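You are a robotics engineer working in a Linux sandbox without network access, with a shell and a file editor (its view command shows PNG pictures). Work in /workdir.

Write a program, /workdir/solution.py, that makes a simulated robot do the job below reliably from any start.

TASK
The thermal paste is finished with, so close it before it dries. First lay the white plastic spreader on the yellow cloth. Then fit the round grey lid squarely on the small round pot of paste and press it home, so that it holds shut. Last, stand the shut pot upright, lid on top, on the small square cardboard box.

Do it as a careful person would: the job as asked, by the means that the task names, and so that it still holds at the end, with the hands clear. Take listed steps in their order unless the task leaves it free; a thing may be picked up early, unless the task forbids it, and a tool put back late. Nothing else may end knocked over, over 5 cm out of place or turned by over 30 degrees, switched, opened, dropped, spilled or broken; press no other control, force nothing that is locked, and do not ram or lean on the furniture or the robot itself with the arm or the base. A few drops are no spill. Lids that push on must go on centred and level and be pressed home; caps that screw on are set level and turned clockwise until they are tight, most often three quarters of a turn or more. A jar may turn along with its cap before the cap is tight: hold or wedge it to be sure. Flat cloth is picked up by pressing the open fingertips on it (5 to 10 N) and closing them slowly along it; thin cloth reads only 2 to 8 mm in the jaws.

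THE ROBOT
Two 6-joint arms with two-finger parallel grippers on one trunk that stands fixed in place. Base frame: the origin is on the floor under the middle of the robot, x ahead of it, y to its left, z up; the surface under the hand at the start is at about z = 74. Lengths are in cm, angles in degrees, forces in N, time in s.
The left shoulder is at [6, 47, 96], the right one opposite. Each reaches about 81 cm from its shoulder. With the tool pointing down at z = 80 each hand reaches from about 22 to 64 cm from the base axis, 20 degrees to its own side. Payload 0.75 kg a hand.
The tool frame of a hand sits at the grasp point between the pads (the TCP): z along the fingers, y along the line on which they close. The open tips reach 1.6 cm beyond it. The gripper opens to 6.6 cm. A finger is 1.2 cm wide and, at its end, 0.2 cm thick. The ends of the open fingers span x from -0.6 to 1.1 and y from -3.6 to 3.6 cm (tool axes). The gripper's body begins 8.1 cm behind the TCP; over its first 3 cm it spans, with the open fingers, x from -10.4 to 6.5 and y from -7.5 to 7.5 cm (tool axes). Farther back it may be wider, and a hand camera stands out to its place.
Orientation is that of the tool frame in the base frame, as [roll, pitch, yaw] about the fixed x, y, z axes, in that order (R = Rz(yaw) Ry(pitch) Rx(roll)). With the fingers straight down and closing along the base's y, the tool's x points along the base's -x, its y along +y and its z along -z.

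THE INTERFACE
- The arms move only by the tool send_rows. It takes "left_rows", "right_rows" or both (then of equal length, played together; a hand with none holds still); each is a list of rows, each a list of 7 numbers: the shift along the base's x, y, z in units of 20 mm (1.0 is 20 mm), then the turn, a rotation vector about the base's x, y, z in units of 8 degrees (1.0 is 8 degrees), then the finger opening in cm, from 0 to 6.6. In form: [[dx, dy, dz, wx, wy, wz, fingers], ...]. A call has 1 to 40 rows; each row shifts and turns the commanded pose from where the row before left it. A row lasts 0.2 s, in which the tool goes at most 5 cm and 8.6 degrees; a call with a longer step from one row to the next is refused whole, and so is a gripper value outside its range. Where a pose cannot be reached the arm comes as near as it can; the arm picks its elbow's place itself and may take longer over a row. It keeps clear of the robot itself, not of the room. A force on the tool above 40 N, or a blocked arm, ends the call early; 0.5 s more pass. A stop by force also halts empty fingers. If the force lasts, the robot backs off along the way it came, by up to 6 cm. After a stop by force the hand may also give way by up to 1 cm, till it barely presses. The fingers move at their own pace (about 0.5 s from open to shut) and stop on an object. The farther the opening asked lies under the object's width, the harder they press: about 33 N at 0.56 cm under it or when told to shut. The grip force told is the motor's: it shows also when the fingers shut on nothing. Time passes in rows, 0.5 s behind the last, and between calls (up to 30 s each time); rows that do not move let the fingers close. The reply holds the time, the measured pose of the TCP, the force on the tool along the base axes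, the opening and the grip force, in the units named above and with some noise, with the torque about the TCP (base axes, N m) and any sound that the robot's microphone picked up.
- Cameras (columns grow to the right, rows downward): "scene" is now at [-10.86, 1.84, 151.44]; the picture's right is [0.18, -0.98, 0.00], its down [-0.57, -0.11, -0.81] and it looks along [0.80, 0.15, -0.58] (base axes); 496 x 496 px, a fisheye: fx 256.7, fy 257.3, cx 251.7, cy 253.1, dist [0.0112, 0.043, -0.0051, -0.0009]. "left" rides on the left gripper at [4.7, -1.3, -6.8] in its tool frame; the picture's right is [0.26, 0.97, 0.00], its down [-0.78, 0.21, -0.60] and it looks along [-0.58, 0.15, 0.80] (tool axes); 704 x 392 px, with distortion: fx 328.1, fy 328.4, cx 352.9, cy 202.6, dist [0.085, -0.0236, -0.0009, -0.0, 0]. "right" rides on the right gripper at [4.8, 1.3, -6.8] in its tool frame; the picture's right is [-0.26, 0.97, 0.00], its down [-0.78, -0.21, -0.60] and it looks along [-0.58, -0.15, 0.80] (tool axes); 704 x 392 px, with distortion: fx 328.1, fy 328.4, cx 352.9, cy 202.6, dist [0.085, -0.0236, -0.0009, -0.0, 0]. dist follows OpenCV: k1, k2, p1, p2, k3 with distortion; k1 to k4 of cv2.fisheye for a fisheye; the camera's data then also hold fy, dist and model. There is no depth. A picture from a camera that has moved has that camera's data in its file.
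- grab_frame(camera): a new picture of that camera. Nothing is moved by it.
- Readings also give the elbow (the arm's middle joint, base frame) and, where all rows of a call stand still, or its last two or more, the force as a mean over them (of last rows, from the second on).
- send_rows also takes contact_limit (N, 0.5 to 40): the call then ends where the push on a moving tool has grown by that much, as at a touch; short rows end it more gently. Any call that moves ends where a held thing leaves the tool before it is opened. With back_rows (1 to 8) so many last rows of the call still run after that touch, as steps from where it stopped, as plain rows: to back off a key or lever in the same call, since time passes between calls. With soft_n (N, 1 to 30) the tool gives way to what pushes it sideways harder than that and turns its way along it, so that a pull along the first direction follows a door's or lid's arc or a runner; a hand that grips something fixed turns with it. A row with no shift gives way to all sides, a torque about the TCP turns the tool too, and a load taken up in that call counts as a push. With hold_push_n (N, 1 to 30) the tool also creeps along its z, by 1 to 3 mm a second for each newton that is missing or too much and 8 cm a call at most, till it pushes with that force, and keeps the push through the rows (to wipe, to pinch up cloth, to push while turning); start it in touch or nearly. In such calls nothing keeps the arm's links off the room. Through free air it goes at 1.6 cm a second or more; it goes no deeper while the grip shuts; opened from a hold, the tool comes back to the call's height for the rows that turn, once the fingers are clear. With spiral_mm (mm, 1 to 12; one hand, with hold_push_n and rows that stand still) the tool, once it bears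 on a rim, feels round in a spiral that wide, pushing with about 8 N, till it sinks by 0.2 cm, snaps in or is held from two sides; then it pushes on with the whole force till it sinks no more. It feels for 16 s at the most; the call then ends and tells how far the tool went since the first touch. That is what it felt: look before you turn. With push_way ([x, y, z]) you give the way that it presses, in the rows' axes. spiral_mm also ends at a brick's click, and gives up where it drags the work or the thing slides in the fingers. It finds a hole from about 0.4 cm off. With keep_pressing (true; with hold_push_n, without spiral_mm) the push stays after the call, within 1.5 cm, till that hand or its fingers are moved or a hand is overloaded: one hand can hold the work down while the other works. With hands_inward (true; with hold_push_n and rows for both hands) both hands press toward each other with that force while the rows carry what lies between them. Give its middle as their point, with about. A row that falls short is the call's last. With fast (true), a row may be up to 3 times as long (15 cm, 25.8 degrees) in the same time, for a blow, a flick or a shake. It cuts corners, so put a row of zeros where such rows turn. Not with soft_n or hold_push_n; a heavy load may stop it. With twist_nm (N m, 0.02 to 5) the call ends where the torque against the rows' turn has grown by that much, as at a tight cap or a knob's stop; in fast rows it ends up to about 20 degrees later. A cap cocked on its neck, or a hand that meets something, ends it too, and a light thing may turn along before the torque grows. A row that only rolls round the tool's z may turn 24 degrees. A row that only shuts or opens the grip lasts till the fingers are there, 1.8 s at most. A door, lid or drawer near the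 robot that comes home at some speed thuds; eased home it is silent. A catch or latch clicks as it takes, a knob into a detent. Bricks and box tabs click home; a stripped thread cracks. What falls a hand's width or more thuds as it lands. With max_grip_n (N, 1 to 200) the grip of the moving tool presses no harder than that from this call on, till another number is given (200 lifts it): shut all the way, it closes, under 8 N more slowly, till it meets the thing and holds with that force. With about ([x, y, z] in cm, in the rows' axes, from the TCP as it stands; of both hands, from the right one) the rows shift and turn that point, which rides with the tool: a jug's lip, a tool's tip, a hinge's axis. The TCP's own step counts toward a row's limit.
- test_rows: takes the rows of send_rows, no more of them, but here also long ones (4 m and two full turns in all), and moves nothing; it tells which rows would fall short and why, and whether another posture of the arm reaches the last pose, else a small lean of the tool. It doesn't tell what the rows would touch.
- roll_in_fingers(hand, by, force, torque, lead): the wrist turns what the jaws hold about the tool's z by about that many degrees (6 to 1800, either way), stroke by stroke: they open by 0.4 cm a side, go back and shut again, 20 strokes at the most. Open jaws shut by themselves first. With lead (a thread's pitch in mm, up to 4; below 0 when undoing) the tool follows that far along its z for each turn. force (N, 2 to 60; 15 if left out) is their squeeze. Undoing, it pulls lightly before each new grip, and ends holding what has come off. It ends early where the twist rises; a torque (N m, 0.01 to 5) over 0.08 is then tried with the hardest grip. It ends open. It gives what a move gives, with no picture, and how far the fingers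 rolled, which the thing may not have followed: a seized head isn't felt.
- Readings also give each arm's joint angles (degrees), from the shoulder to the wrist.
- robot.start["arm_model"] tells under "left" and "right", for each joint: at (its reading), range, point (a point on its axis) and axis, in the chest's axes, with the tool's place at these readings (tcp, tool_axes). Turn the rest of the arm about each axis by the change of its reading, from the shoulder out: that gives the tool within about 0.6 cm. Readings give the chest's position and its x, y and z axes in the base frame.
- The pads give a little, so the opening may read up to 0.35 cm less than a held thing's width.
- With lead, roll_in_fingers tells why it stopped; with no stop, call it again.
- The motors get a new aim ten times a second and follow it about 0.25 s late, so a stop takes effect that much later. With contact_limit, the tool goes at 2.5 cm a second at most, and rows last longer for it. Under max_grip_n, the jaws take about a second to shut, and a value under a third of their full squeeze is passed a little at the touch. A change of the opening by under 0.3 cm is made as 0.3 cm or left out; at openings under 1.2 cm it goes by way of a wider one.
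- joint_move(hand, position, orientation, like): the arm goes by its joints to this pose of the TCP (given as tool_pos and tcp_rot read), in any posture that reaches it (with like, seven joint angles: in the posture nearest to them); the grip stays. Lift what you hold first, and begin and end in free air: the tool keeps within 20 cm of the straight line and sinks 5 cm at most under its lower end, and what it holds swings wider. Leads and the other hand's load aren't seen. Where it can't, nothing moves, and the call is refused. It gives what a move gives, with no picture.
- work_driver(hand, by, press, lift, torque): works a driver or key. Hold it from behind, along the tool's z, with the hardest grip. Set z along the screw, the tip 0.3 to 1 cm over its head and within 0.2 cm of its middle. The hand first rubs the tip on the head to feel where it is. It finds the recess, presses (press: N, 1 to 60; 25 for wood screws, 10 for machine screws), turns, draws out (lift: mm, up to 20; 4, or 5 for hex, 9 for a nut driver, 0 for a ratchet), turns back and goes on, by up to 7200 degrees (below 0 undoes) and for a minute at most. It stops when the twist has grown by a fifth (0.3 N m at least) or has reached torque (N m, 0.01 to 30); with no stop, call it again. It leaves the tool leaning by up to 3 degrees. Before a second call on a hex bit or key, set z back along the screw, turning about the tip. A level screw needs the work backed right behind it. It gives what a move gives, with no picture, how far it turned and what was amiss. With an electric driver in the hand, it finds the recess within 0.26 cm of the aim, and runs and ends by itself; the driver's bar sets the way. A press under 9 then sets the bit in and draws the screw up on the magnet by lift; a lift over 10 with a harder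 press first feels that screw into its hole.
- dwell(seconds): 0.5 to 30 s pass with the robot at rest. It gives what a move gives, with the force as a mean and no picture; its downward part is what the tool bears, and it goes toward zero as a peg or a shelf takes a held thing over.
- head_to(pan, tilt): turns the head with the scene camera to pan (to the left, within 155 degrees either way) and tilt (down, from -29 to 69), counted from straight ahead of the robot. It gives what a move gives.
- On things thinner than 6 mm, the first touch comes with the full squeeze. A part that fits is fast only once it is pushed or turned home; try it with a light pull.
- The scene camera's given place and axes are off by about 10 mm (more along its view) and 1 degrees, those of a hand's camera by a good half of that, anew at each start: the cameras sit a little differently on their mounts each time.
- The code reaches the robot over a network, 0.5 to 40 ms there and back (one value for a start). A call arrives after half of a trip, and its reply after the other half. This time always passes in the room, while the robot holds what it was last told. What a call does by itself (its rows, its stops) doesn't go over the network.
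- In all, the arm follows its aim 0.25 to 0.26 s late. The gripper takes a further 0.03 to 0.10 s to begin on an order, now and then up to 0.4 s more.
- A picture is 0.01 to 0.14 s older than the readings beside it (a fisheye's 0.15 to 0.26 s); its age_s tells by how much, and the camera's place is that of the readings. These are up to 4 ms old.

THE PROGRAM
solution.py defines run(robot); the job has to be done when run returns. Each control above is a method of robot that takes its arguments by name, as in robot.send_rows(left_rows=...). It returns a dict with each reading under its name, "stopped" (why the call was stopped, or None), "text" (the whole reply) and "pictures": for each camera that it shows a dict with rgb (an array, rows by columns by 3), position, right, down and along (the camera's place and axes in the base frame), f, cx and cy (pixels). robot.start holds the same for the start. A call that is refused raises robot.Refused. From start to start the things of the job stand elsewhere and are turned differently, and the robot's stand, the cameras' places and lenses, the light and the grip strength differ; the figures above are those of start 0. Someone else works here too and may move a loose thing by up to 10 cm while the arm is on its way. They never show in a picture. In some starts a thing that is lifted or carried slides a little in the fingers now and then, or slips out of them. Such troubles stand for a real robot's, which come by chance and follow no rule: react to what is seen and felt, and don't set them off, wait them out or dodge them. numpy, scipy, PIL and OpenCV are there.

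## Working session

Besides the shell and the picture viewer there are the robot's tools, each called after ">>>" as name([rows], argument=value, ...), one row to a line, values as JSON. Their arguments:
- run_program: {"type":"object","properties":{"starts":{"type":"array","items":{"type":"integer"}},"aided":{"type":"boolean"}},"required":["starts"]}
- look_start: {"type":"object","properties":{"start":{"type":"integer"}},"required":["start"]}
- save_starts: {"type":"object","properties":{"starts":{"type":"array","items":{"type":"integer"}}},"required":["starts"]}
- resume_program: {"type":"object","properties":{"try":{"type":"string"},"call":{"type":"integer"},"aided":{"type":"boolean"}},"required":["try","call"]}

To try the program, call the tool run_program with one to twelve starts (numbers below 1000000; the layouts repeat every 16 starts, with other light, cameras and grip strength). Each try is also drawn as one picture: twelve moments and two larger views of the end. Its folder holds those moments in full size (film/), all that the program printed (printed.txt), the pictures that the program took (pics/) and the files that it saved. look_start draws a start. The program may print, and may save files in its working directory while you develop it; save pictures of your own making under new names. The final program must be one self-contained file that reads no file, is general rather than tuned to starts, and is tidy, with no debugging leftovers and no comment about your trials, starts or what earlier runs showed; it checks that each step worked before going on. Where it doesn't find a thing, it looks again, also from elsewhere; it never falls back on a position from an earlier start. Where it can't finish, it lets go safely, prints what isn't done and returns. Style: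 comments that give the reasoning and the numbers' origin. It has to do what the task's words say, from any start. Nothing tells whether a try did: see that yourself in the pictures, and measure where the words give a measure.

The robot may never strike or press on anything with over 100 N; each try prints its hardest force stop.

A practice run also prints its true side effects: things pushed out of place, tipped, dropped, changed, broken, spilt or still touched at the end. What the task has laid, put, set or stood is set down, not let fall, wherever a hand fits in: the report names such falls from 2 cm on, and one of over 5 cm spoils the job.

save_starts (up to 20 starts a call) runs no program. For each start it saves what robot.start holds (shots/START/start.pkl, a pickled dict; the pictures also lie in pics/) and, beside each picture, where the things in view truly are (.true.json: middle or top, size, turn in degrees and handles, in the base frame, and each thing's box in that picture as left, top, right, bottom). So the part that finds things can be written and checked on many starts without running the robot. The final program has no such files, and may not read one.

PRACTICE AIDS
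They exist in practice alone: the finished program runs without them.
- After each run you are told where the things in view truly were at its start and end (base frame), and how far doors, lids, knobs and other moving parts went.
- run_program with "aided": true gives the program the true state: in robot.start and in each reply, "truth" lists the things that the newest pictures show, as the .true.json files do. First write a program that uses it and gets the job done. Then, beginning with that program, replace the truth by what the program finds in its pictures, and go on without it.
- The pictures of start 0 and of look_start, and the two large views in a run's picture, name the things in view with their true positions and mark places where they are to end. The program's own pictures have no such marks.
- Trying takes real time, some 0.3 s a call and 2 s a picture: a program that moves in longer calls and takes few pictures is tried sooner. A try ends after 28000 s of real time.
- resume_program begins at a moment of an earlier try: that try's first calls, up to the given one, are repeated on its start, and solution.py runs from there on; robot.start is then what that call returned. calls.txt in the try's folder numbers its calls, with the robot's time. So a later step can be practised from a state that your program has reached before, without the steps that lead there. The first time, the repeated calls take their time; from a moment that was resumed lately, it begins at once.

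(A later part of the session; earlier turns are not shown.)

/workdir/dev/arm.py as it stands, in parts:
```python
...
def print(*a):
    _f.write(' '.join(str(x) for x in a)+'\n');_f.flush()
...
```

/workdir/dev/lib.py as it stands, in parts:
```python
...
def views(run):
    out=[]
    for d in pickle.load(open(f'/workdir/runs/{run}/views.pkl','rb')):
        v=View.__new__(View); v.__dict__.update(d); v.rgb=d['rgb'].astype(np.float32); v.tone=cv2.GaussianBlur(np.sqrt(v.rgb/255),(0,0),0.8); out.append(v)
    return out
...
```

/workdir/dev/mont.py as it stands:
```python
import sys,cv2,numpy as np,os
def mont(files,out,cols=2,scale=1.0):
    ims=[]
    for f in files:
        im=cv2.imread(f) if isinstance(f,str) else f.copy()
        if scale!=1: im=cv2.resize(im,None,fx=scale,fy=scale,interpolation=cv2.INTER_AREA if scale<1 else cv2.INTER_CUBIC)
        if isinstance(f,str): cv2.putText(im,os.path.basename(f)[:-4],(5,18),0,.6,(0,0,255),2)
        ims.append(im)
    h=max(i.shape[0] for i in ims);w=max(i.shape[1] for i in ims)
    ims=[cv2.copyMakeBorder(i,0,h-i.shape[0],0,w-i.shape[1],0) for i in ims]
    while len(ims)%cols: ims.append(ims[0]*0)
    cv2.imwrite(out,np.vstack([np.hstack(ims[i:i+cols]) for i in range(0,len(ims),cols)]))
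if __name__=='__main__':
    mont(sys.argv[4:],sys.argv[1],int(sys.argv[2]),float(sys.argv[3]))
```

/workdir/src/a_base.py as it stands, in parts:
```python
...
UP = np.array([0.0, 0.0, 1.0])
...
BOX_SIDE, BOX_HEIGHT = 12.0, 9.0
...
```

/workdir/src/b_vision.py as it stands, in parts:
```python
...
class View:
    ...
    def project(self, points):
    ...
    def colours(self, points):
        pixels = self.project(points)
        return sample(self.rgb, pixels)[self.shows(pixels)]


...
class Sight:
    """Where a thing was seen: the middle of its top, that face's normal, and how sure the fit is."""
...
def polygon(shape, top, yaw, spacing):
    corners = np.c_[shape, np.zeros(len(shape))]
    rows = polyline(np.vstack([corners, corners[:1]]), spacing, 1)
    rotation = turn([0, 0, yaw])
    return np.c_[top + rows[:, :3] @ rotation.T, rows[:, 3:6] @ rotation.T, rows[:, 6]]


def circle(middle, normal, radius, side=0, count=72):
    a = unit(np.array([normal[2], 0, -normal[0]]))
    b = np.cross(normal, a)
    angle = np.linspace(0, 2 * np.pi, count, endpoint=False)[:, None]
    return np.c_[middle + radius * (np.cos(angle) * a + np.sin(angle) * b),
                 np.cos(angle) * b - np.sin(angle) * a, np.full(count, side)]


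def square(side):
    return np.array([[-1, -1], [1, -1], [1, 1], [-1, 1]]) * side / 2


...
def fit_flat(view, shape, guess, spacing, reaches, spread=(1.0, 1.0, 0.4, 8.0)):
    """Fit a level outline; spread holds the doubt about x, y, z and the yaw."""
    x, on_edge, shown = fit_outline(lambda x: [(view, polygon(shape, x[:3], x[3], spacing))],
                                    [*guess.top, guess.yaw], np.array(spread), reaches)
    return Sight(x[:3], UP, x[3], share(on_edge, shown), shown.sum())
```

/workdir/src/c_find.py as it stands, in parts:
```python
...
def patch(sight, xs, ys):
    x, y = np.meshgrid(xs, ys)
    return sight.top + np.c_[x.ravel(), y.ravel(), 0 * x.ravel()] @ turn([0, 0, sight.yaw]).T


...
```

```bash
cd /workdir && cat src/e_job.py
```

```text
# ---------------------------------------------------------------------------------------------- the job

NAMES = {"cloth": "cloth", "spreader": "spreader", "box": "box", "lid": "lid", "pot": "pot", "shut": "pot", "stood": "pot"}
POTS = ("pot", "shut", "stood")         # the ways in which the pot may be met
HOOK_TILT = 10.0        # the lid's low side then dips by its skirt's depth, 0.35 cm, before the rest meets the rim
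HOOK_OUT = 0.45         # how far out the lid comes down: more than the wrist's largest jump, 0.3 cm
HOOK_DEPTH = 0.38
HOOK_TOW = 0.4          # how far the skirt tows the pot, which draws it into line sideways too


def hand_points(opening):
    """Points about 2 cm apart on the fingers and on the first of the gripper's body (from the task), in tool axes."""
    points = []
    for back in np.arange(0, 10, 1.6):
        for hand in (-1, 1):
            a, b, c, d = finger_corners(opening, hand, back)
            points += [p + (q - p) * t for p, q in ((a, b), (b, d), (d, c)) for t in (0, 0.33, 0.67, 1)]
    points = np.clip(points, [-11, -7.5, -9], [7, 7.5, 2])
    return np.vstack([points, np.mgrid[-10.4:6.5:9j, -7.5:7.5:8j, -11.1:-8.1:2j].reshape(3, -1).T])


def viewpoint(place, axes, distance, angle=24.0):
    """The TCP from which the hand camera has place at this distance, this far off the tool's axis.
    At 24 degrees a thing shows whole, just above the fingertips."""
    camera = np.array([4.7, 1.3, -6.8])
    ray = unit(np.array([-np.tan(np.radians(angle)), -0.11, 1]))
    tcp = place - axes @ (camera + distance * ray)
    return np.maximum(tcp, [25, -np.inf, -np.inf])      # nearer than this the hand meets the robot's stand


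def round_grasp(sight, axes, depth):
    """The TCP that has the middle of the lid's wall on the tool's axis and the tips depth cm under the lid's top."""
    wall = sight.top - LID_HEIGHT / 2 * sight.normal
    return wall + axes[:, 2] * ((depth - LID_HEIGHT / 2) / -axes[2, 2] - TIP)


@dataclass
class Hold:
    """What the fingers hold. Its top and normal are in tool axes; origin is the pose in which it was taken."""
    kind: str
    top: np.ndarray
    normal: np.ndarray
    width: float
    lean: float
    origin: tuple


class Job:
    def __init__(self, robot):
        self.robot, self.arm = robot, Arm(robot, "right")
        self.eye = HandCamera(robot, self.arm)
        self.scene = None                       # the head camera's latest picture
        self.known = {}                         # the latest Sight of each thing that is not in the hand
        self.held = self.lid_rest = None        # a Hold, and where the lid last lay on the desk
        self.hook_depth = HOOK_DEPTH
        self.ready = self.laid = self.pressed = self.snapped = self.stood = False

    # ---- getting about

    def axes(self):
        return self.eye.tilt @ self.arm.axes

    def go(self, place, axes=None, **how):
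        self.arm.move(place, self.arm.axes if axes is None else self.eye.tilt.T @ axes, **how)

    def feel_down(self, place, axes, beyond):
        return self.arm.feel_down(place, self.eye.tilt.T @ axes, beyond)

    def room(self, place, axes, opening, spare=()):
        """The least distance from the hand to the box and the pot, taken as blocks, but for those to spare."""
        points, least = place + hand_points(opening) @ axes.T, 10.0
        for kind, half in (("box", BOX_SIDE / 2), *((kind, LID_RADIUS) for kind in POTS)):
            if kind in self.known and kind not in spare:
                local = (points - self.known[kind].top) @ turn([0, 0, self.known[kind].yaw])
                least = min(least, np.c_[abs(local[:, :2]) - half, local[:, 2]].max(1).min())
        return least

    def travel(self, place, axes):
        """Go up, across and down, no higher than it takes: what slips then falls but little."""
        start, was = self.arm.place, self.axes()
        rotation = turn_vector(axes @ was.T)
        # At the lowest, the fingertips and what they hold pass a centimetre over the pot and the disks.
        for cruise in TABLE + TIP + np.array([3.8, 7, 11.5, 14]):
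            a, b = (at_height(end, max(cruise, end[2])) for end in (start, place))
            way = [(a + t * (b - a), turn(t * rotation) @ was) for t in np.linspace(0, 1, 12)]
            if "box" in self.known and min(self.room(*pose, self.arm.opening) for pose in way) > 1.5:
                break
        if np.linalg.norm((place - start)[:2]) > 2.5 or np.linalg.norm(rotation) > 20:
            if a[2] > start[2] + 0.3:
                self.go(a, stride=1.5, rests=0)
            if b[2] > place[2] + 0.3:
                self.go(b, axes, rests=0)
        self.go(place, axes, stride=2.0 if self.held else 3.0)

    def rise(self, height):
        self.go(self.arm.place + height * UP, stride=1.0)

    def choose(self, poses, opening, spare=()):
        """The first of these poses (TCP, axes, ...) that the arm reaches with room to spare, else the roomiest."""
        fair = []
        for pose in poses:
            if all(self.arm.chain.reaches(pose[0] + up * UP, pose[1]) for up in (0, 3)):
                room = min(self.room(pose[0] + up * UP, pose[1], opening, spare) for up in (0, 3, 6))
                # The robot keeps its commands clear of its stand, and they lead the hand by up to a centimetre.
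                if room > 0.4 and self.arm.body_allows(pose[0] - [1.0, 0, 1.0], pose[1]):
                    fair.append((room, pose))
                    if room > 1.5:
                        break
        if not fair:
            raise Trouble("there is no way for the hand to get there")
        room, pose = max(fair, key=lambda entry: entry[0])
        dbg('choose', pose[0], turn_vector(pose[1] @ pointing(0).T), pose[2:], 'room', room)  #DBG
        return pose

    # ---- looking

    def look(self):
        """A picture from the hand; what the hand holds is masked, and measured anew if it is round."""
        view, held = self.eye.look(), self.held
        if held:
            top, normal = view.tcp + view.tool @ held.top, view.tool @ held.normal
            if held.kind == "spreader":
                yaw = np.degrees(np.arctan2(-view.tool[0, 1], view.tool[1, 1]))
                view.hide(np.vstack([patch(Sight(top + up * UP, UP, yaw), [-5, 5], [-1.2, 1.2]) for up in (-0.7, 0.3)]))
                return view
            sight = held_lid(view, Sight(top, normal))
            dbg('  held', held.kind, view.tool.T @ (sight.top - view.tcp), np.degrees(view.tool.T @ sight.normal)[:2], 's', sight.support, sight.shown, 'w', self.arm.opening, true('lid'))  #DBG
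            if sight.support > 0.6:
                top, normal = sight.top, sight.normal
                held.top, held.normal = view.tool.T @ (top - view.tcp), view.tool.T @ normal
            view.held = Sight(top, normal)
            view.hide(np.vstack([circle(top - depth * normal, normal, LID_RADIUS)[:, :3] for depth in (0, ROUND[held.kind])]))
        return view

    def note(self, view, kind, sight):
        if kind in ("lid", "pot"):
            sight = self.eye.level_by(view, sight)
        if kind in POTS:
            self.known = {other: seen for other, seen in self.known.items() if other not in POTS}
        self.known[kind] = sight
        dbg('  saw', kind, sight.top, 'yaw %.0f slant %.1f s %.2f' % (sight.yaw, slant(sight.normal), sight.support), 'tilt', turn_vector(self.eye.tilt), true(kind))  #DBG
        return sight

    def survey(self):
        """The head camera's picture, with the right arm drawn out of its way."""
        self.travel(np.array([30.0, -50.0, 104.0]), pointing(0))
        self.robot.head_to(pan=-15, tilt=55)
        self.robot.dwell(seconds=0.5)           # the fisheye's picture is up to 0.26 s old
        self.scene = View(self.robot.grab_frame(camera="scene")["pictures"]["scene"])
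        keep(self.scene, None)  #DBG

    def places_to_look(self, kinds):
        """Pairs (place, distance): where it last was, where the head camera suggests, then all over the desk."""
        near = 30 if kinds[0] in ("cloth", "box") else 19
        last = [self.known[kind] for kind in kinds if kind in self.known] or likely_places(self.scene, kinds[0])
        for sight in last[:1]:
            yield sight.top, near
            yield sight.top, near + 11
        self.survey()
        for kind in kinds:
            for sight in likely_places(self.scene, kind)[:2]:
                yield sight.top, near
        for x, y in ((35, -30), (35, -14), (35, 2), (50, -5), (52, -22), (52, -38), (66, -22), (66, -38)):
            yield np.array([x, y, TABLE + BOX_HEIGHT * ("box" in kinds)], float), 32

    def find(self, *kinds):
        """Look for a thing, which may be met as any of these kinds, until the hand camera shows it."""
        for place, distance in self.places_to_look(kinds):
            # What the hand holds fills the picture's middle, so the search then uses its top.
            poses = [(viewpoint(place, axes, distance, 12 if self.held else 24), axes)
                     for axes in (pointing(bearing(place), lean) for lean in (0, 10, 20, 30, 40, 50))]
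            poses = [pose for pose in poses if self.arm.chain.reaches(*pose) and self.room(*pose, 6.6) > 2]
            if poses:
                self.travel(*poses[0])
                view = self.look()
                for kind in kinds:
                    sight = recognise(view, kind, place)
                    if sight:
                        return self.note(view, kind, sight)
                dbg('  no', kinds, 'at', place, true(kinds[0]))  #DBG
        raise Trouble(f"the {NAMES[kinds[0]]} was not found")

    def check(self, kind, tolerance=1.5):
        """Measure a thing again from where the hand is; Trouble if it is no longer where it was."""
        view, was = self.look(), self.known[kind]
        sight = (kind != "cloth" and sharpen(view, kind, was)) or recognise(view, kind, was.top)
        if sight:
            sight = self.note(view, kind, sight)
        if not sight or np.linalg.norm((sight.top - was.top)[:2]) > tolerance:
            dbg('  check failed', kind, true(kind))  #DBG
            raise Trouble(f"the {NAMES[kind]} is not where it was")
        return sight

    # ---- taking and leaving

    def shut_on(self, kind, width, lean):
        """Shut the fingers on a thing and lift it clear."""
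        sight, place, axes = self.known[kind], self.arm.place, self.axes()
        self.arm.grip(0)
        dbg(' gripped', kind, self.arm.opening, self.arm.place, true(kind))  #DBG
        if abs(self.arm.opening - width) > 0.35:            # the pads give by up to 0.35 cm
            raise Trouble(f"the fingers missed the {NAMES[kind]}")
        top = axes.T @ (sight.top - place) * [1, 0, 1]      # shutting centres it between the fingers
        del self.known[kind]
        self.held = Hold("shut" if kind == "stood" else kind, top, axes.T @ sight.normal, self.arm.opening, lean, (place, axes))
        self.rise(2.0)

    def let_go(self, kind):
        """Open just enough, so that the fingers sweep nothing aside, and lift off."""
        self.known[kind] = Sight(self.arm.place + self.axes() @ self.held.top, UP)
        self.held = None
        self.arm.grip(min(self.arm.opening + 1.4, 6.6))
        self.rise(3.0)
        self.arm.fingers = 6.6

    def recover(self):
        """After trouble: feel whether the hand still holds its thing, and lift it clear of whatever it touches."""
        self.arm.send([], rests=4)
        if self.held and self.arm.opening < self.held.width - 0.4:
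            kind, self.held = self.held.kind, None
            self.known[kind] = Sight(at_height(self.arm.place, TABLE + ROUND.get(kind, 0.5)), UP)
        if not self.held and self.arm.fingers == 0:
            self.arm.grip(min(self.arm.opening + 1.4, 6.6))
        if self.arm.place[2] < TABLE + BOX_HEIGHT + 5:
            self.rise(2.0)
        if not self.held:
            self.arm.grip(6.6)

    def put_back(self):
        """Set what the hand holds down where it came from."""
        place, axes = self.held.origin
        self.travel(place + 2.5 * UP, axes)
        self.feel_down(place + 1.5 * UP, axes, 3.0)
        self.let_go(self.held.kind)

    # ---- the steps

    def next_step(self):
        if self.held:
            return {"spreader": self.lay_spreader, "lid": self.seat_lid, "shut": self.stand_pot}[self.held.kind]
        if not self.ready:
            return self.prepare
        if not self.laid:
            return self.take_spreader
        return None if self.stood else self.tend_pot

    def prepare(self):
        """Clear the view, find the box, the only tall thing in the way, and calibrate the hand camera."""
        if self.scene is None:
            Arm(self.robot, "left").move(np.array([28.0, 38.0, 105.0]), pointing(0))
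            self.survey()
        # The dark fingertips stand out against the cloth, which shows where the camera truly sits.
        cloth = self.find("cloth")
        poses = [pointing(bearing(cloth.top), lean) for lean in (15, 25, 35, 5)]
        self.travel(*self.choose([(viewpoint(cloth.top, axes, 15, 31), axes) for axes in poses], 6.6))
        shots = []
        for opening in (4.4, 2.0):
            self.arm.grip(opening)
            shots.append((self.eye.grab()[0], self.arm.opening))
        self.arm.grip(6.6)
        if not self.eye.calibrate(shots):
            raise Trouble("the fingertips did not show against the cloth")
        self.find("box")
        self.ready = True

    def cloth_landing(self, lean, short):
        """The pose that lays the spreader so many cm short of the cloth's middle."""
        middle = self.known["cloth"].top
        return at_height(middle - short * heading(bearing(middle)), TABLE + 0.2 + TIP), pointing(bearing(middle), lean)

    def take_spreader(self):
        def grasp(sight, flip, lean, along):
            return sight.top + along * heading(sight.yaw) + (TIP - 0.3) * UP, pointing(sight.yaw + flip, lean)

        spreader = self.find("spreader")
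        # It is laid with the lean that it was taken with, so that lean has to reach over the cloth.
        landings = {lean: self.cloth_landing(lean, 1) for lean in (10, 15, 0, 20, 30)}
        leans = [lean for lean, (place, axes) in landings.items() if self.arm.chain.reaches(place + 3 * UP, axes)]
        # It balances 0.6 cm from its middle, towards the handle's end.
        ahead = 0 if np.cos(np.radians(spreader.yaw - bearing(spreader.top))) > 0 else 180
        ways = [(flip, lean, along) for along in (-0.6, 0.8, -2.0) for flip in (ahead, ahead + 180) for lean in leans]
        place, axes, way = self.choose([(*grasp(spreader, *way), way) for way in ways], 2.8)
        self.travel(place + 5 * UP, axes)
        self.go(grasp(self.check("spreader"), *way)[0] + 2 * UP, axes)
        place, axes = grasp(self.check("spreader"), *way)
        self.arm.grip(2.8)
        self.feel_down(place, axes, 1.0)
        if np.linalg.norm((place - self.known["cloth"].top)[:2]) < CLOTH_SIDE / 2:
            self.rise(0.15)                     # off the cloth, or it would be pinched up too
        self.shut_on("spreader", 0.7, way[1])

    def lay_spreader(self):
        place, axes = self.cloth_landing(self.held.lean, 7)
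        self.travel(place + 6 * UP, axes)
        try:
            self.check("cloth", 3.0)
        except Trouble:
            self.find("cloth")
        place, axes = self.choose([self.cloth_landing(self.held.lean, short) for short in (0, 1, 2, 3)], 1.0)
        self.travel(place + 2 * UP, axes)
        if not self.feel_down(place, axes, 1.0):
            raise Trouble("the cloth was not felt")
        self.rise(0.15)                         # off the cloth, or the opening fingers would ruck it
        self.let_go("spreader")
        self.travel(viewpoint(self.known["cloth"].top, axes, 24), axes)
        view = self.look()
        spreader = recognise(view, "spreader", self.known["cloth"].top)
        if not spreader:
            raise Trouble("the spreader does not show on the cloth")
        around = view.colours(patch(self.note(view, "spreader", spreader), np.linspace(-4.8, 4.8, 9), [-1.5, 1.5]))
        dbg('around', is_yellow(around).mean(), len(around), true('cloth'))  #DBG
        if is_yellow(around).mean() < 0.85:
            raise Trouble("the spreader lies partly off the cloth")
        self.laid = True

    def tend_pot(self):
        """Look at the pot and do what its state calls for."""
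        sight = self.find(*POTS)
        if "pot" in self.known:
            self.pressed = self.snapped = False
            self.take_lid()
        elif "shut" in self.known and not self.pressed and slant(sight.normal) < 3:
            self.press_lid()
        else:
            self.take_pot()

    def take_round(self, kind, leans, depth):
        """Take the lid, by itself or on the pot, with the fingertips depth cm under its top."""
        def plan(sight):
            ways = [(pointing(bearing(sight.top) + hand * yaw, lean), lean)
                    for yaw in range(0, 151, 30) for hand in (1, -1) for lean in leans]
            # A tilted lid is taken across its level diameter; steps of 30 degrees come within 9 of that.
            poses = [(round_grasp(sight, axes, depth), axes, lean) for axes, lean in ways if abs(axes[:, 1] @ sight.normal) < 0.16]
            return self.choose(poses, 5.8, [kind, "box"] if kind == "stood" else [kind])

        place, axes, lean = plan(self.known[kind])
        self.travel(place + (depth + 2.5) * UP, axes)
        sight = self.check(kind)
        if abs(axes[:, 1] @ sight.normal) > 0.2:
            place, axes, lean = plan(sight)
            self.travel(place + (depth + 2.5) * UP, axes)
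            sight = self.check(kind)
        # Of a tilted lid, one side stands higher than the middle.
        self.go(round_grasp(sight, axes, depth) + (depth + 0.5 + np.hypot(*sight.normal[:2])) * UP, axes)
        place = round_grasp(self.check(kind), axes, depth)
        self.arm.fingers = 5.8
        if place[2] - TIP < TABLE + 0.9 and kind == "lid":
            self.feel_down(place, axes, 0.6)
        else:
            self.go(place + 0.4 * UP, axes, stride=0.6)
            self.go(place, axes, stride=0.6)
            self.arm.relax()
        self.shut_on(kind, 2 * LID_RADIUS - 0.1, lean)

    def take_lid(self):
        # The pot's height is measured best from close by, while no lid hides it.
        axes = pointing(bearing(self.known["pot"].top), 5)
        self.travel(viewpoint(self.known["pot"].top, axes, 13), axes)
        self.check("pot")
        self.lid_rest = self.find("lid").top
        self.take_round("lid", (15, 10, 25), 0.6)

    def lay_lid_aside(self):
        """Set the lid down where it last lay, but a lid's width from the pot, so that it can be taken anew."""
        pot = self.known["pot"].top
        away = (self.lid_rest - pot) * [1, 1, 0]
        rest = at_height(pot + unit(away) * max(np.linalg.norm(away), 4 * LID_RADIUS), TABLE + LID_HEIGHT)
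        ways = [pointing(bearing(rest), lean) for lean in range(-20, 36, 5)]
        ways.sort(key=lambda axes: slant(axes @ self.held.normal))
        place, axes = self.choose([(rest - axes @ self.held.top, axes) for axes in ways], 5.8)
        self.travel(place + 2.5 * UP, axes)
        self.feel_down(place + 1.0 * UP, axes, 2.0)
        self.let_go("lid")

    def seat_lid(self):
        """Get the lid's skirt over the pot's rim.

        The skirt clears the pot by about 0.6 mm, which is less than the wrist's jumps. So the lid is brought down
        tilted and too far out, until its low far side hangs behind the pot, and is then drawn in. The skirt catches
        the light pot and tows it into its own middle, and the lid, let go, drops level.
        """
        self.look()
        pot = self.known.get("pot") or self.find("pot")
        out = heading(bearing(pot.top))
        side = np.cross(UP, out)
        tilted = turn(HOOK_TILT * side) @ UP

        def goal(height):
            """The middle of the lid's top when the low side of its skirt is this high over the rim."""
            skirt = pot.top + HOOK_OUT * out + (height + POT_RADIUS * np.sin(np.radians(HOOK_TILT))) * UP
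            return skirt + LID_HEIGHT * tilted

        def look_below(guess):
            view = self.look()
            sight = seek_round(view, "pot", guess, (0.5, 0.5, 0.1, 0.3))
            dbg('  pot below', sight.top, 's', sight.support, sight.shown, 'lid off', (view.held.top - goal(0) + pot.top - sight.top) @ np.array([out, side, UP]).T, 'tilt', turn_vector(turn_onto(UP, view.held.normal)) @ np.array([out, side, UP]).T, true('pot'), true('lid'))  #DBG
            return view, Sight(sight.top, UP) if sight.support > 0.6 and sight.shown > 12 else None

        for height, move in ((2.2, self.travel), (1.0, self.go)):
            # The camera sees past the lid to the pot only while the lid faces away from it, as when it was taken.
            if not 0 < np.degrees(-self.held.normal[0]) < 32 or abs(self.held.normal[1]) > 0.15 or abs(self.held.top[0]) > 1.2:
                self.lay_lid_aside()
                raise Trouble("the lid sat crooked in the fingers")
            axes = pointing(bearing(pot.top), 5)
            axes = turn_onto(axes @ self.held.normal, tilted) @ axes
            move(goal(height) - axes @ self.held.top, axes)
            view, pot = look_below(pot)
            if not pot:
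                self.find("pot")
                raise Trouble("the pot was not under the lid")
        for height in (0.3, -self.hook_depth):
            place = view.tcp + goal(height) - view.held.top
            for _ in range(8):
                self.arm.inch(np.maximum(place, [-np.inf, -np.inf, self.arm.place[2] - 0.3]))
                miss = place - self.arm.place
                if miss[2] > -0.07 and (height < 0 or abs(miss @ side) < 0.04 and abs(miss @ out) < 0.15):
                    break
            view, pot = look_below(pot)
            if not pot or np.linalg.norm(view.held.top - goal(height)) > 0.45:
                raise Trouble("the lid did not come down at the pot's rim")
        self.known["pot"] = pot
        place = self.arm.place - ((view.held.top - goal(0)) @ out + HOOK_OUT + HOOK_TOW) * out
        for _ in range(3):
            self.arm.inch(place, slop=(1, 1, 0.15))
            if (self.arm.place - place) @ out < 0.15:
                break
        view, pot = look_below(Sight(pot.top - HOOK_TOW * out, UP))
        if pot and np.linalg.norm((view.held.top - LID_HEIGHT * view.held.normal - pot.top)[:2]) > 0.25:
            self.hook_depth = min(self.hook_depth + 0.12, HOOK_DEPTH + 0.25)
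            raise Trouble("the lid's skirt did not catch the pot")
        del self.known["pot"]
        self.let_go("shut")
        self.pressed = self.snapped = False
        dbg('released', true('pot'), true('lid'))  #DBG

    def press_lid(self):
        """Press on the lid with the two fingertips, 2 cm apart so that they keep it level, until it snaps."""
        lid = self.known["shut"]
        ways = [pointing(bearing(lid.top) + yaw, lean) for lean in (0, 8) for yaw in (0, 45, -45, 90, -90)]
        place, axes = self.choose([(lid.top - TIP * axes[:, 2], axes) for axes in ways], 2.0, ["shut"])
        self.travel(place + 2.5 * UP, axes)
        lid = self.check("shut")
        if slant(lid.normal) > 3:
            self.pressed = True
            raise Trouble("the lid lies crooked on the pot")
        place = lid.top - TIP * axes[:, 2]
        self.arm.fingers = 2.0
        self.go(place + 0.8 * UP, axes)
        self.arm.heard.clear()
        if not self.feel_down(place, axes, 0.6):
            raise Trouble("the lid was not felt")

        def snapped():
            return any("snap" in line for line in self.arm.heard)

        # A lid takes up to 25 N, and friction adds up to 9 N to the reading; at 40 N the robot would stop.
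        self.arm.press(35, snapped)
        self.pressed, self.snapped = True, snapped()
        self.rise(2.0)
        self.arm.fingers = 6.6
        dbg('pressed', self.arm.heard, true('pot'), true('lid'))  #DBG

    def box_landing(self, short):
        """Where the lid's top comes when the pot stands so many cm short of the box's middle."""
        middle = self.known["box"].top
        return Sight(middle - short * heading(bearing(middle)) + SHUT_HEIGHT * UP, UP)

    def take_pot(self):
        """Lift the pot by its lid, which also tries whether the lid holds."""
        kind = "shut" if "shut" in self.known else "stood"
        pot = self.known[kind]
        # A lid that may have to be fitted again is taken by the fingers' very ends, which then stay over the rim.
        depth = SHUT_HEIGHT - 0.7 if self.snapped else 0.6

        def reaches_box(lean):
            axes = pointing(bearing(self.known["box"].top), lean)
            return self.arm.chain.reaches(round_grasp(self.box_landing(1.5), axes, depth) + 2.5 * UP, axes)

        # It stays upright if it is set down with the lean that it was taken with.
        least = next((lean for lean in range(0, 45, 5) if reaches_box(lean)), 45)
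        self.take_round(kind, sorted(range(0, 45, 5), key=lambda lean: abs(lean - max(least, 10) - 1)), depth)
        self.rise(1.5)
        self.held.kind = "lid"
        view = self.look()
        left = recognise(view, "pot", pot.top)
        dbg('  left behind?', left, foot_shows(view, view.held), true('pot'), true('lid'))  #DBG
        if left:
            self.note(view, "pot", left)
        if left or not (self.snapped or slant(pot.normal) < 3 and foot_shows(view, view.held)):
            raise Trouble("the lid came off the pot")
        self.held.kind, self.snapped = "shut", True

    def stand_pot(self):
        def landing(short, extra_lean):
            lid = self.box_landing(short)
            axes = pointing(bearing(lid.top), self.held.lean)
            axes = turn_onto(axes @ self.held.normal, UP) @ axes
            axes = turn(-extra_lean * np.cross(UP, heading(bearing(lid.top)))) @ axes
            return lid.top + POT_RADIUS * np.sin(np.radians(extra_lean)) * UP - axes @ self.held.top, axes

        # The pot stands wholly on the box up to 4 cm from its middle, and rights itself from a tilt of 15 degrees.
        ways = [(short, extra_lean) for extra_lean in (0, 5, 10, 15) for short in (0, 1, 2, 2.5)]
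        place, axes = self.choose([landing(*way) for way in ways], 4.2, spare=["box"])
        self.travel(place - 4 * heading(bearing(place)) + 3 * UP, axes)
        try:
            self.check("box")
        except Trouble:
            self.find("box")
        place, axes = self.choose([landing(*way) for way in ways], 4.2, spare=["box"])
        self.travel(place + 1.8 * UP, axes)
        if not self.feel_down(place + 0.3 * UP, axes, 1.5):
            raise Trouble("the box was not felt")
        dbg('on box', true('pot'), true('lid'))  #DBG
        self.let_go("stood")
        lid = self.find("stood")
        box = self.check("box")
        offset = (lid.top - box.top) @ turn([0, 0, box.yaw])
        dbg('final', offset, slant(lid.normal), lid.support, true('pot'), true('lid'), true('box'))  #DBG
        if abs(offset[:2]).max() > BOX_SIDE / 2 - POT_RADIUS or abs(offset[2] - SHUT_HEIGHT) > 0.8 or slant(lid.normal) > 8:
            raise Trouble("the pot does not stand squarely on the box")
        self.stood = True


def run(robot):
    job, troubles, tries = Job(robot), (Trouble, robot.Refused), {}
    while step := job.next_step():
        tries[step] = tries.get(step, 0) + 1
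        # The pot is tended three times when all goes well, and each other step is taken once.
        if tries[step] > (16 if step == job.tend_pot else 6):
            break
        try:
            dbg('==', step.__name__)  #DBG
            step()
        except troubles as trouble:
            print(f"Trying again, since {trouble}.")
            dbg('TROUBLE', trouble)  #DBG
            with suppress(*troubles):
                job.recover()
    if job.stood:
        print("Done.")
        return
    with suppress(*troubles):
        if job.held:
            job.put_back()
    lacks = [(job.laid, "the spreader is not on the cloth"), (job.snapped, "the pot is not shut"), (False, "the pot is not on the box")]
    print("Not done: " + "; ".join(lack for done, lack in lacks if not done) + ".")
```

```bash
cd /workdir && cat src/z_dbg.py dev/lib.py dev/log.sh dev/show.py dev/full.py dev/r2.py; ls dev runs
```

```text
import pickle, traceback
np.set_printoptions(precision=2, suppress=True, linewidth=200)
_f = open('dbg.txt', 'w'); _S = {'t': 0, 'truth': [], 'views': [], 'n': 0}
def dbg(*a):
    _f.write('%5.0f ' % _S['t'] + ' '.join('%.2f' % x if isinstance(x, float) else str(x) for x in a) + '\n'); _f.flush()
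def see(arm, reply):
    _S['t'] = reply['clock']; _S['truth'] = reply.get('truth', [])
    for t in _S['truth']:
        if 'centre' not in t or t['name'].startswith('case screw'): continue
        o = _S.setdefault('last', {}).get(t['name']); _S['last'][t['name']] = t['centre']
        if o is not None and np.linalg.norm(np.subtract(o, t['centre'])) > 1.0 and (arm.opening > 4.5 or np.linalg.norm(np.subtract(t['centre'], arm.place)) > 4):
            dbg('MOVED', t['name'], o, t['centre'], t.get('tilt'), 'tcp', arm.place)
    if reply.get('stopped'): dbg('STOP', reply['stopped'])
    for l in reply['text'].splitlines():
        if l.startswith('heard'): dbg('HEARD', l)
def true(kind):
    n = {'spreader': 'paste spreader', 'pot': 'pot of', 'lid': 'lid of', 'shut': 'lid of', 'stood': 'lid of', 'box': 'boxed', 'cloth': 'yellow lint'}[kind]
    for t in _S['truth']:
        if t['name'].startswith(n): return 'T%s%s%s' % (kind, t['centre'], t.get('tilt', ''))
    return ''
def keep(view, eye):
    d = {k: v for k, v in vars(view).items() if k not in ('tone', 'rgb')}; d['rgb'] = view.rgb.astype(np.uint8); d['t'] = _S['t']
    _S['views'].append(d); dbg('  pic', len(_S['views']) - 1)
_run = run
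def run(robot):
    try: _run(robot)
    except Exception:
        dbg(traceback.format_exc()); raise
    finally:
        if KEEP: pickle.dump(_S['views'], open('views.pkl', 'wb'))
KEEP = True
import pickle,sys,numpy as np,cv2,glob
sys.path.insert(0,'/workdir/dev')
from mont import mont
src=''.join(open(f).read() for f in sorted(glob.glob('/workdir/src/[a-e]_*.py')))
exec(src)
np.set_printoptions(precision=2,suppress=True,linewidth=200)
def dbg(*a): pass
def views(run):
    out=[]
    for d in pickle.load(open(f'/workdir/runs/{run}/views.pkl','rb')):
        v=View.__new__(View); v.__dict__.update(d); v.rgb=d['rgb'].astype(np.float32); v.tone=cv2.GaussianBlur(np.sqrt(v.rgb/255),(0,0),0.8); out.append(v)
    return out
def crop(v,at,half=(130,100),scale=2,outlines=(),gamma=0.7,label=''):
    im=cv2.resize((255*(v.rgb[...,::-1]/255)**gamma).astype(np.uint8),None,fx=scale,fy=scale,interpolation=cv2.INTER_CUBIC)
    for o,c in outlines:
        for p in v.project(o[:,:3]): cv2.circle(im,tuple(((p+.5)*scale-.5).round().astype(int)),1,c,-1)
    im=cv2.copyMakeBorder(im,600,600,600,600,0)
    x,y=(np.array(at)*scale+600).astype(int)
    im=im[y-half[1]*scale:y+half[1]*scale,x-half[0]*scale:x+half[0]*scale].copy()
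    cv2.putText(im,str(label),(5,18),0,.6,(0,0,255),2)
    return im
#!/bin/bash
# usage: log.sh run [extra grep -v pattern]
grep -v "  pic\| inch\| feel${2:+\\|$2}" /workdir/runs/$1/dbg.txt | cut -c1-${W:-210}
from lib import *
vs=views(sys.argv[1]); ims=[]
for n in map(int,sys.argv[2:]):
    v=vs[n]; ims.append(crop(v,v.project(v.tcp+v.tool@[0,0,1.5]),label=n))
mont(ims,'/workdir/pics/m.png',3)
from lib import *
vs=views(sys.argv[1]); ims=[]
for n in map(int,sys.argv[2:]):
    v=vs[n]; im=(255*(v.rgb[...,::-1]/255)**0.8).astype(np.uint8).copy(); im[v.free==0]=im[v.free==0]*0.6+np.array([60,0,0])
    cv2.putText(im,str(n),(5,18),0,.6,(0,0,255),2); ims.append(im)
mont(ims,'/workdir/pics/m.png',2)
from lib import *
import time
ims=[]
for run,ns,hs in (('011_start9',(8,10,11,12,19,20),range(13,19)),('012_start0',(8,10,11,12,19,20,21),range(13,19)),('012_start3',(8,9),())):
    vs=views(run)
    for n in ns:
        v=vs[n]; t=time.time()
        out=f'{run} {n}'
        for k in ('pot','lid','shut'):
            s=recognise(v,k,v.tcp)
            if s: out+=f' | {k} {s.top} n {np.degrees(s.normal[:2])} s {s.support:.2f}'
        print(out,'%.1fs'%(time.time()-t))
    for n in hs:
        v=vs[n]; v.free=np.ones_like(v.free); t=time.time()
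        for hand in (-1,1): v.hide(v.tcp+np.vstack([finger_corners(4.17,hand,b) for b in (0,3,5,6.5)])@v.tool.T)
        g=Sight(v.tcp+v.tool@[0.2,0,1.2],v.tool@turn([0,-15,0])@[0,0,-1])
        s=held_lid(v,g)
        print(run,n,'held',v.tool.T@(s.top-v.tcp),np.degrees(v.tool.T@s.normal)[:2],round(s.support,2),s.shown,'%.1fs'%(time.time()-t))
        o=round_rings(v,'lid',s)(s.top,s.normal)
        if n in (13,16,18): ims.append(crop(v,v.project(s.top),outlines=[(o,(0,0,255))],label=n))
mont(ims,'/workdir/pics/m.png',3,0.7)
dev:
arm.py
cam.py
circ.py
e1.py
e2.py
e3.py
e4.py
e5.py
e6.py
e7.py
explore_lib.py
full.py
kin.py
lib.py
log.sh
mont.py
off.py
r1.py
r2.py
show.py
src_v1
t1.py
t2.py
t3.py
t4.py
t5.py
t6.py
v1.py
v2.py
v3.py
x1.py

runs:
002_start2
003_start5
004_start5
005_start5
006_start5
007_start16
007_start17
009_start6
009_start9
010_start9
011_start9
012_start0
012_start10
012_start3
012_start9
013_start0
014_start0
014_start3
014_start9
```

```bash
cd /workdir && for r in 014_start9 014_start0 014_start3; do echo == $r; grep -n "feel\|== \|TROUBLE\|on box\|final\|gripped" runs/$r/dbg.txt | cut -c1-170; done
```

```text
== 014_start9
1:    0 == prepare
9:   27 == take_spreader
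17:   38    feel [0.35 0.35 0.22] z 76.32 5.80
18:   39    feel [-0.22 -0.17 -0.12] z 75.79 6.70
19:   40    feel [-0.19 -0.17  0.05] z 75.77 13.60
20:   41    feel [0.28 0.17 0.27] z 75.80 6.30
21:   42    feel [0.33 0.24 0.47] z 75.81 12.60
22:   45  gripped spreader 0.69 [ 45.77 -14.45  76.  ] Tspreader[45.9, -14.2, 74.3]0
23:   46 == lay_spreader
27:   53    feel [-0.31 -0.21  0.11] z 76.22 8.10
28:   54    feel [-0.07 -0.01  0.32] z 76.24 4.20
29:   55    feel [0.09 0.21 0.47] z 76.20 5.80
33:   62 == tend_pot
45:   74    feel [-0.02 -0.02  0.06] z 76.01 6.40
46:   75    feel [0.04 0.01 0.12] z 75.88 4.90
47:   76    feel [-0.02 -0.    0.15] z 75.72 5.00
48:   77    feel [-0.01  0.01  0.31] z 75.69 11.30
49:   78    feel [0.01 0.02 0.5 ] z 75.69 15.20
50:   80  gripped lid 4.16 [ 46.12 -29.12  75.74] Tlid[46.1, -29.0, 74.4]0
51:   82 == seat_lid
77:   96 == tend_pot
83:  102    feel [-0.2   0.03 -0.11] z 78.18 5.10
84:  103    feel [-0.09 -0.01 -0.11] z 77.99 5.70
85:  104    feel [0.08 0.12 0.05] z 77.96 9.60
86:  105    feel [0.12 0.14 0.22] z 77.94 12.70
87:  106    feel [0.13 0.15 0.4 ] z 77.93 15.80
95:  115 == tend_pot
103:  125  gripped shut 4.09 [ 38.02 -26.26  76.42] Tshut[37.5, -26.5, 75.9]0
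108:  128 == stand_pot
114:  135    feel [ 0.01 -0.2  -0.72] z 85.55 5.20
115:  136    feel [ 0.14 -0.09  0.33] z 86.41 -5.00
116:  137 on box Tpot[69.1, -30.6, 85.0]1 Tlid[69.1, -30.6, 85.9]1
123:  144 final [-1.36 -0.04  2.23] 0.37 0.95 Tpot[69.1, -30.6, 83.9]0 Tlid[69.1, -30.6, 84.8]0 Tbox[70.9, -30.5, 78.5]0
== 014_start0
1:    0 == prepare
9:   26 == take_spreader
17:   40    feel [-0.29  0.14 -0.07] z 76.04 4.80
18:   40    feel [-0.3   0.02 -0.09] z 75.83 6.50
19:   41    feel [-0.28  0.03 -0.02] z 75.71 8.80
20:   42    feel [-0.23  0.05  0.15] z 75.69 17.20
21:   43    feel [-0.21  0.07  0.35] z 75.70 20.70
22:   46  gripped spreader 0.68 [ 24.1  -15.23  75.75] Tspreader[24.0, -14.5, 74.3]0
23:   47 == lay_spreader
27:   55    feel [-0.44 -0.04 -0.06] z 76.05 6.90
28:   56    feel [-0.29  0.34  0.12] z 76.04 5.00
29:   57    feel [-0.26  0.38  0.26] z 75.99 11.80
30:   58    feel [-0.24  0.35  0.48] z 76.02 9.40
34:   66 == tend_pot
46:   77    feel [0.01 0.05 0.08] z 76.11 8.50
47:   78    feel [-0.02  0.08  0.05] z 75.89 7.50
48:   79    feel [0.11 0.01 0.16] z 75.81 8.40
49:   80    feel [0.14 0.01 0.32] z 75.78 18.20
50:   81    feel [0.19 0.05 0.52] z 75.79 24.50
51:   84  gripped lid 4.17 [ 36.14 -33.38  75.85] Tlid[36.1, -34.0, 74.4]0
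52:   86 == seat_lid
81:  103 == tend_pot
87:  109    feel [ 0.11 -0.03 -0.1 ] z 78.10 4.90
88:  110    feel [-0.08  0.08 -0.09] z 77.92 5.60
89:  111    feel [-0.06  0.1   0.06] z 77.88 10.90
90:  112    feel [-0.03  0.13  0.24] z 77.87 13.10
92:  113    feel [-0.04  0.14  0.31] z 77.75 17.50
93:  114    feel [-0.02  0.16  0.5 ] z 77.75 21.60
95:  117 == tend_pot
103:  128  gripped shut 4.15 [ 33.53 -22.27  76.27] Tshut[33.4, -22.9, 75.9]0
108:  130 == stand_pot
114:  138    feel [-0.01  0.03 -0.02] z 85.66 7.00
115:  139    feel [ 0.01 -0.04 -0.11] z 85.38 5.10
116:  140    feel [ 0.   -0.04 -0.02] z 85.28 6.80
117:  141    feel [ 0.07 -0.    0.08] z 85.19 9.00
118:  142    feel [ 0.07 -0.    0.27] z 85.19 8.10
119:  143    feel [0.08 0.01 0.45] z 85.18 11.00
120:  144 on box Tpot[52.5, -38.5, 83.9]0 Tlid[52.5, -38.5, 84.9]1
127:  152 TROUBLE the box is not where it was
128:  156 == tend_pot
138:  174  gripped stood 4.06 [ 52.7  -38.44  85.16] Tstood[52.5, -38.7, 84.9]1
143:  176 == stand_pot
152:  186    feel [ 0.04 -0.09  0.06] z 85.64 5.90
153:  186    feel [ 0.01 -0.03  0.08] z 85.47 4.30
154:  187    feel [ 0.04 -0.02 -0.  ] z 85.20 4.10
155:  188    feel [ 0.08 -0.01  0.08] z 85.09 5.60
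156:  189    feel [ 0.1  -0.    0.25] z 85.07 8.40
157:  190    feel [ 0.14 -0.01  0.4 ] z 85.03 9.80
158:  191 on box Tpot[54.0, -39.2, 83.9]0 Tlid[54.0, -39.2, 84.9]0
163:  197 final [-0.61 -0.12  2.3 ] 1.74 0.88 Tpot[54.0, -39.2, 83.9]0 Tlid[54.0, -39.2, 84.8]0 Tbox[52.4, -38.4, 78.5]0
== 014_start3
1:    0 == prepare
9:   27 == take_spreader
17:   35 TROUBLE the spreader is not where it was
19:   40 == take_spreader
27:   52    feel [-0.08  0.1  -0.02] z 76.24 5.30
28:   53    feel [-0.09  0.17  0.03] z 76.10 5.70
29:   54    feel [-0.05  0.09  0.09] z 75.97 6.10
30:   55    feel [-0.04  0.09  0.24] z 75.93 10.30
31:   56    feel [-0.02  0.09  0.43] z 75.93 14.20
32:   59  gripped spreader 0.69 [ 29.08 -15.09  76.  ] Tspreader[29.0, -15.3, 74.3]0
33:   60 == lay_spreader
37:   68    feel [0.39 0.66 0.11] z 76.22 5.50
38:   69    feel [0.03 0.15 0.27] z 76.19 -3.50
39:   70    feel [0.28 0.58 0.45] z 76.18 6.00
43:   77 == tend_pot
55:   89    feel [0.09 0.08 0.04] z 76.35 3.60
56:   90    feel [ 0.06  0.03 -0.07] z 76.05 7.10
57:   91    feel [0.12 0.04 0.13] z 76.06 9.00
58:   92    feel [0.2  0.04 0.31] z 76.05 7.40
59:   94  gripped lid 4.19 [ 46.28 -33.79  76.12] Tlid[46.0, -34.0, 74.4]0
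60:   96 == seat_lid
90:  116 == tend_pot
96:  122    feel [-0.41 -0.28 -0.27] z 78.02 5.10
97:  123    feel [-0.02  0.13 -0.01] z 78.09 5.00
98:  124    feel [0.17 0.16 0.11] z 78.02 4.50
99:  125    feel [0.18 0.14 0.24] z 77.96 11.10
101:  126    feel [0.09 0.09 0.32] z 77.85 12.60
102:  127    feel [0.1  0.09 0.51] z 77.85 16.10
104:  130 == tend_pot
112:  141  gripped shut 4.17 [ 44.22 -25.12  76.62] Tshut[44.0, -25.6, 75.9]0
117:  144 == stand_pot
123:  151    feel [ 0.1  -0.02  0.16] z 86.20 5.30
124:  152    feel [ 0.02 -0.03  0.16] z 86.01 5.30
125:  152    feel [ 0.02 -0.04  0.22] z 85.88 6.10
126:  154    feel [0.01 0.01 0.15] z 85.62 5.20
127:  154    feel [0.04 0.01 0.27] z 85.55 9.40
128:  155    feel [0.08 0.02 0.46] z 85.55 11.20
129:  156    feel [0.17 0.04 0.64] z 85.54 13.60
130:  157 on box Tpot[57.7, -31.4, 83.9]0 Tlid[57.7, -31.4, 84.9]0
135:  162 final [ 0.06 -0.12  2.17] 0.98 0.97 Tpot[57.7, -31.4, 83.9]0 Tlid[57.7, -31.4, 84.8]0 Tbox[57.6, -31.4, 78.5]0
```

```bash
cd /workdir && tail -42 runs/014_start0/dbg.txt | grep -v "feel" | cut -c1-220
```

```text
  149   no ('stood',) at [ 52.82 -38.24  85.16] Tstood[52.5, -38.5, 84.8]0
  152   pic 27
  152   saw stood [ 52.81 -39.02  85.28] yaw 0 slant 1.2 s 0.89 tilt [1.11 0.77 0.  ] Tstood[52.5, -38.5, 84.8]0
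  152   pic 28
  152   check failed box Tbox[52.4, -38.4, 78.5]0
  152 TROUBLE the box is not where it was
  156 == tend_pot
  158   pic 29
  158   no ('pot', 'shut', 'stood') at [ 52.81 -39.02  85.28] Tpot[52.5, -38.5, 83.9]0
  162   pic 30
  162   saw stood [ 52.77 -39.02  85.28] yaw 0 slant 2.0 s 0.85 tilt [1.11 0.77 0.  ] Tstood[52.5, -38.5, 84.8]0
  162 choose [ 52.68 -39.05  85.41] [ 0.84 -9.98  9.65] (10,) room 10.00
  166   pic 31
  166   saw stood [ 52.82 -38.42  85.19] yaw 0 slant 1.2 s 0.89 tilt [1.11 0.77 0.  ] Tstood[52.5, -38.5, 84.8]0
  168   pic 32
  168   saw stood [ 52.85 -38.35  85.2 ] yaw 0 slant 0.9 s 0.93 tilt [1.11 0.77 0.  ] Tstood[52.5, -38.5, 84.8]0
  174  gripped stood 4.06 [ 52.7  -38.44  85.16] Tstood[52.5, -38.7, 84.9]1
  176   pic 33
  176   held lid [-0.12  0.   -0.13] [-8.04  0.93] s 0.99 68 w 4.01 Tlid[52.1, -38.6, 88.2]2
  176   foot 1.00 25
  176   left behind? None True Tpot[52.1, -38.6, 87.2]2 Tlid[52.1, -38.6, 88.2]2
  176 == stand_pot
  176 choose [ 52.63 -38.28  84.89] [ 1.67 -7.96 10.49] () room 10.00
  178   pic 34
  178   held shut [-0.12 -0.   -0.1 ] [-7.9  1. ] s 0.99 69 w 4.01 Tlid[48.8, -39.3, 88.0]1
  178   check failed box Tbox[52.4, -38.4, 78.5]0
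  181   pic 35
  181   held shut [-0.12 -0.   -0.11] [-7.23  1.21] s 0.94 69 w 4.01 Tlid[50.7, -36.7, 105.1]8
  181   saw box [ 54.22 -38.99  82.94] yaw 88 slant 0.0 s 1.00 tilt [1.11 0.77 0.  ] Tbox[52.4, -38.4, 78.5]0
  181 choose [ 54.11 -39.01  84.97] [ 1.81 -7.14  9.31] () room 10.00
  191 on box Tpot[54.0, -39.2, 83.9]0 Tlid[54.0, -39.2, 84.9]0
  197   pic 36
  197   saw stood [ 54.33 -39.34  85.15] yaw 0 slant 1.7 s 0.88 tilt [1.11 0.77 0.  ] Tstood[54.0, -39.2, 84.8]0
  197   pic 37
  197   saw box [ 54.23 -38.73  82.85] yaw 89 slant 0.0 s 0.63 tilt [1.11 0.77 0.  ] Tbox[52.4, -38.4, 78.5]0
  197 final [-0.61 -0.12  2.3 ] 1.74 0.88 Tpot[54.0, -39.2, 83.9]0 Tlid[54.0, -39.2, 84.8]0 Tbox[52.4, -38.4, 78.5]0
```

```bash
cd /workdir/dev && grep -n "box" ../runs/014_start0/dbg.txt | head -5 | cut -c1-200; cat > b1.py <<'E'
from lib import *
vs=views('014_start0'); ims=[]
for n,top in ((4,None),(25,None),(28,None),(34,None),(35,None),(37,None)):
    v=vs[n]
    g=Sight(np.array([52.4,-38.4,83.]),UP,88.)
    s=fit_flat(v,square(BOX_SIDE),g,0.5,(12,6,3))
    c=v.colours(patch(s,*[np.linspace(-5.3,5.3,16)]*2))
    red,green,blue=c.T
    teal = (green > 1.12 * red) & (green > 60)
    tan = (red > 1.1 * blue) & (red > green) & (red > 100)
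    print(n,s,len(c),teal.mean(),tan.mean(),np.median(c[~teal],0),np.median(c[teal],0) if teal.any() else '')
    im=v.rgb[...,::-1].astype(np.uint8).copy()
    for p in v.project(polygon(square(12),s.top,s.yaw,0.5)[:,:3]): cv2.circle(im,tuple(p.round().astype(int)),1,(0,0,255),-1)
    cv2.putText(im,str(n),(5,18),0,.6,(0,0,255),2); ims.append(im)
mont(ims,'/workdir/pics/m.png',2)
E
python3 b1.py
```

```text
8:   26   saw box [ 53.02 -39.31  83.14] yaw -2 slant 0.0 s 0.91 tilt [0. 0. 0.] Tbox[52.4, -38.4, 78.5]0
112:  135   saw box [ 52.72 -38.26  82.88] yaw -1 slant 0.0 s 0.87 tilt [1.11 0.77 0.  ] Tbox[52.4, -38.4, 78.5]0
120:  144 on box Tpot[52.5, -38.5, 83.9]0 Tlid[52.5, -38.5, 84.9]1
126:  152   check failed box Tbox[52.4, -38.4, 78.5]0
127:  152 TROUBLE the box is not where it was
4 Sight(top=array([ 52.4, -38.4,  83. ]), normal=array([0., 0., 1.]), yaw=np.float64(88.0), support=np.float64(0.0), shown=np.int64(0)) 0 nan nan [nan nan nan] 
25 Sight(top=array([ 52.72, -38.26,  82.89]), normal=array([0., 0., 1.]), yaw=np.float64(89.34451859635415), support=np.float64(0.8524590163934426), shown=np.int64(61)) 195 0.1076923076923077 0.2 [93.07 91.98 80.12] [57.3  97.57 72.94]
28 Sight(top=array([ 52.78, -38.98,  82.98]), normal=array([0., 0., 1.]), yaw=np.float64(88.19141725320273), support=np.float64(1.0), shown=np.int64(96)) 256 0.28515625 0.25 [253.58 252.35 201.93] [105.76 183.43 155.43]
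34 Sight(top=array([ 52.75, -38.3 ,  82.87]), normal=array([0., 0., 1.]), yaw=np.float64(89.372748336774), support=np.float64(0.8852459016393442), shown=np.int64(61)) 194 0.14432989690721648 0.16494845360824742 [93.17 91.61 79.06] [ 57.28 101.64  75.5 ]
35 Sight(top=array([ 51.53, -38.88,  82.95]), normal=array([0., 0., 1.]), yaw=np.float64(87.86584343008278), support=np.float64(0.6896551724137931), shown=np.int64(58)) 183 0.2896174863387978 0.45901639344262296 [238.36 218.46 176.43] [ 71.29 142.62 111.16]
37 Sight(top=array([ 52.74, -38.7 ,  82.85]), normal=array([0., 0., 1.]), yaw=np.float64(88.74610953847755), support=np.float64(0.984375), shown=np.int64(64)) 217 0.2534562211981567 0.5253456221198156 [226.07 202.6  151.04] [ 63.18 135.59 108.98]/workdir/dev/b1.py:11: RuntimeWarning: Mean of empty slice.
  print(n,s,len(c),teal.mean(),tan.mean(),np.median(c[~teal],0),np.median(c[teal],0) if teal.any() else '')
numpy/_core/_methods.py:144: RuntimeWarning: invalid value encountered in scalar divide
  ret = ret.dtype.type(ret / rcount)
numpy/_core/fromnumeric.py:3860: RuntimeWarning: Mean of empty slice.
  return _methods._mean(a, axis=axis, dtype=dtype,
numpy/_core/_methods.py:136: RuntimeWarning: invalid value encountered in divide
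  ret = um.true_divide(
```

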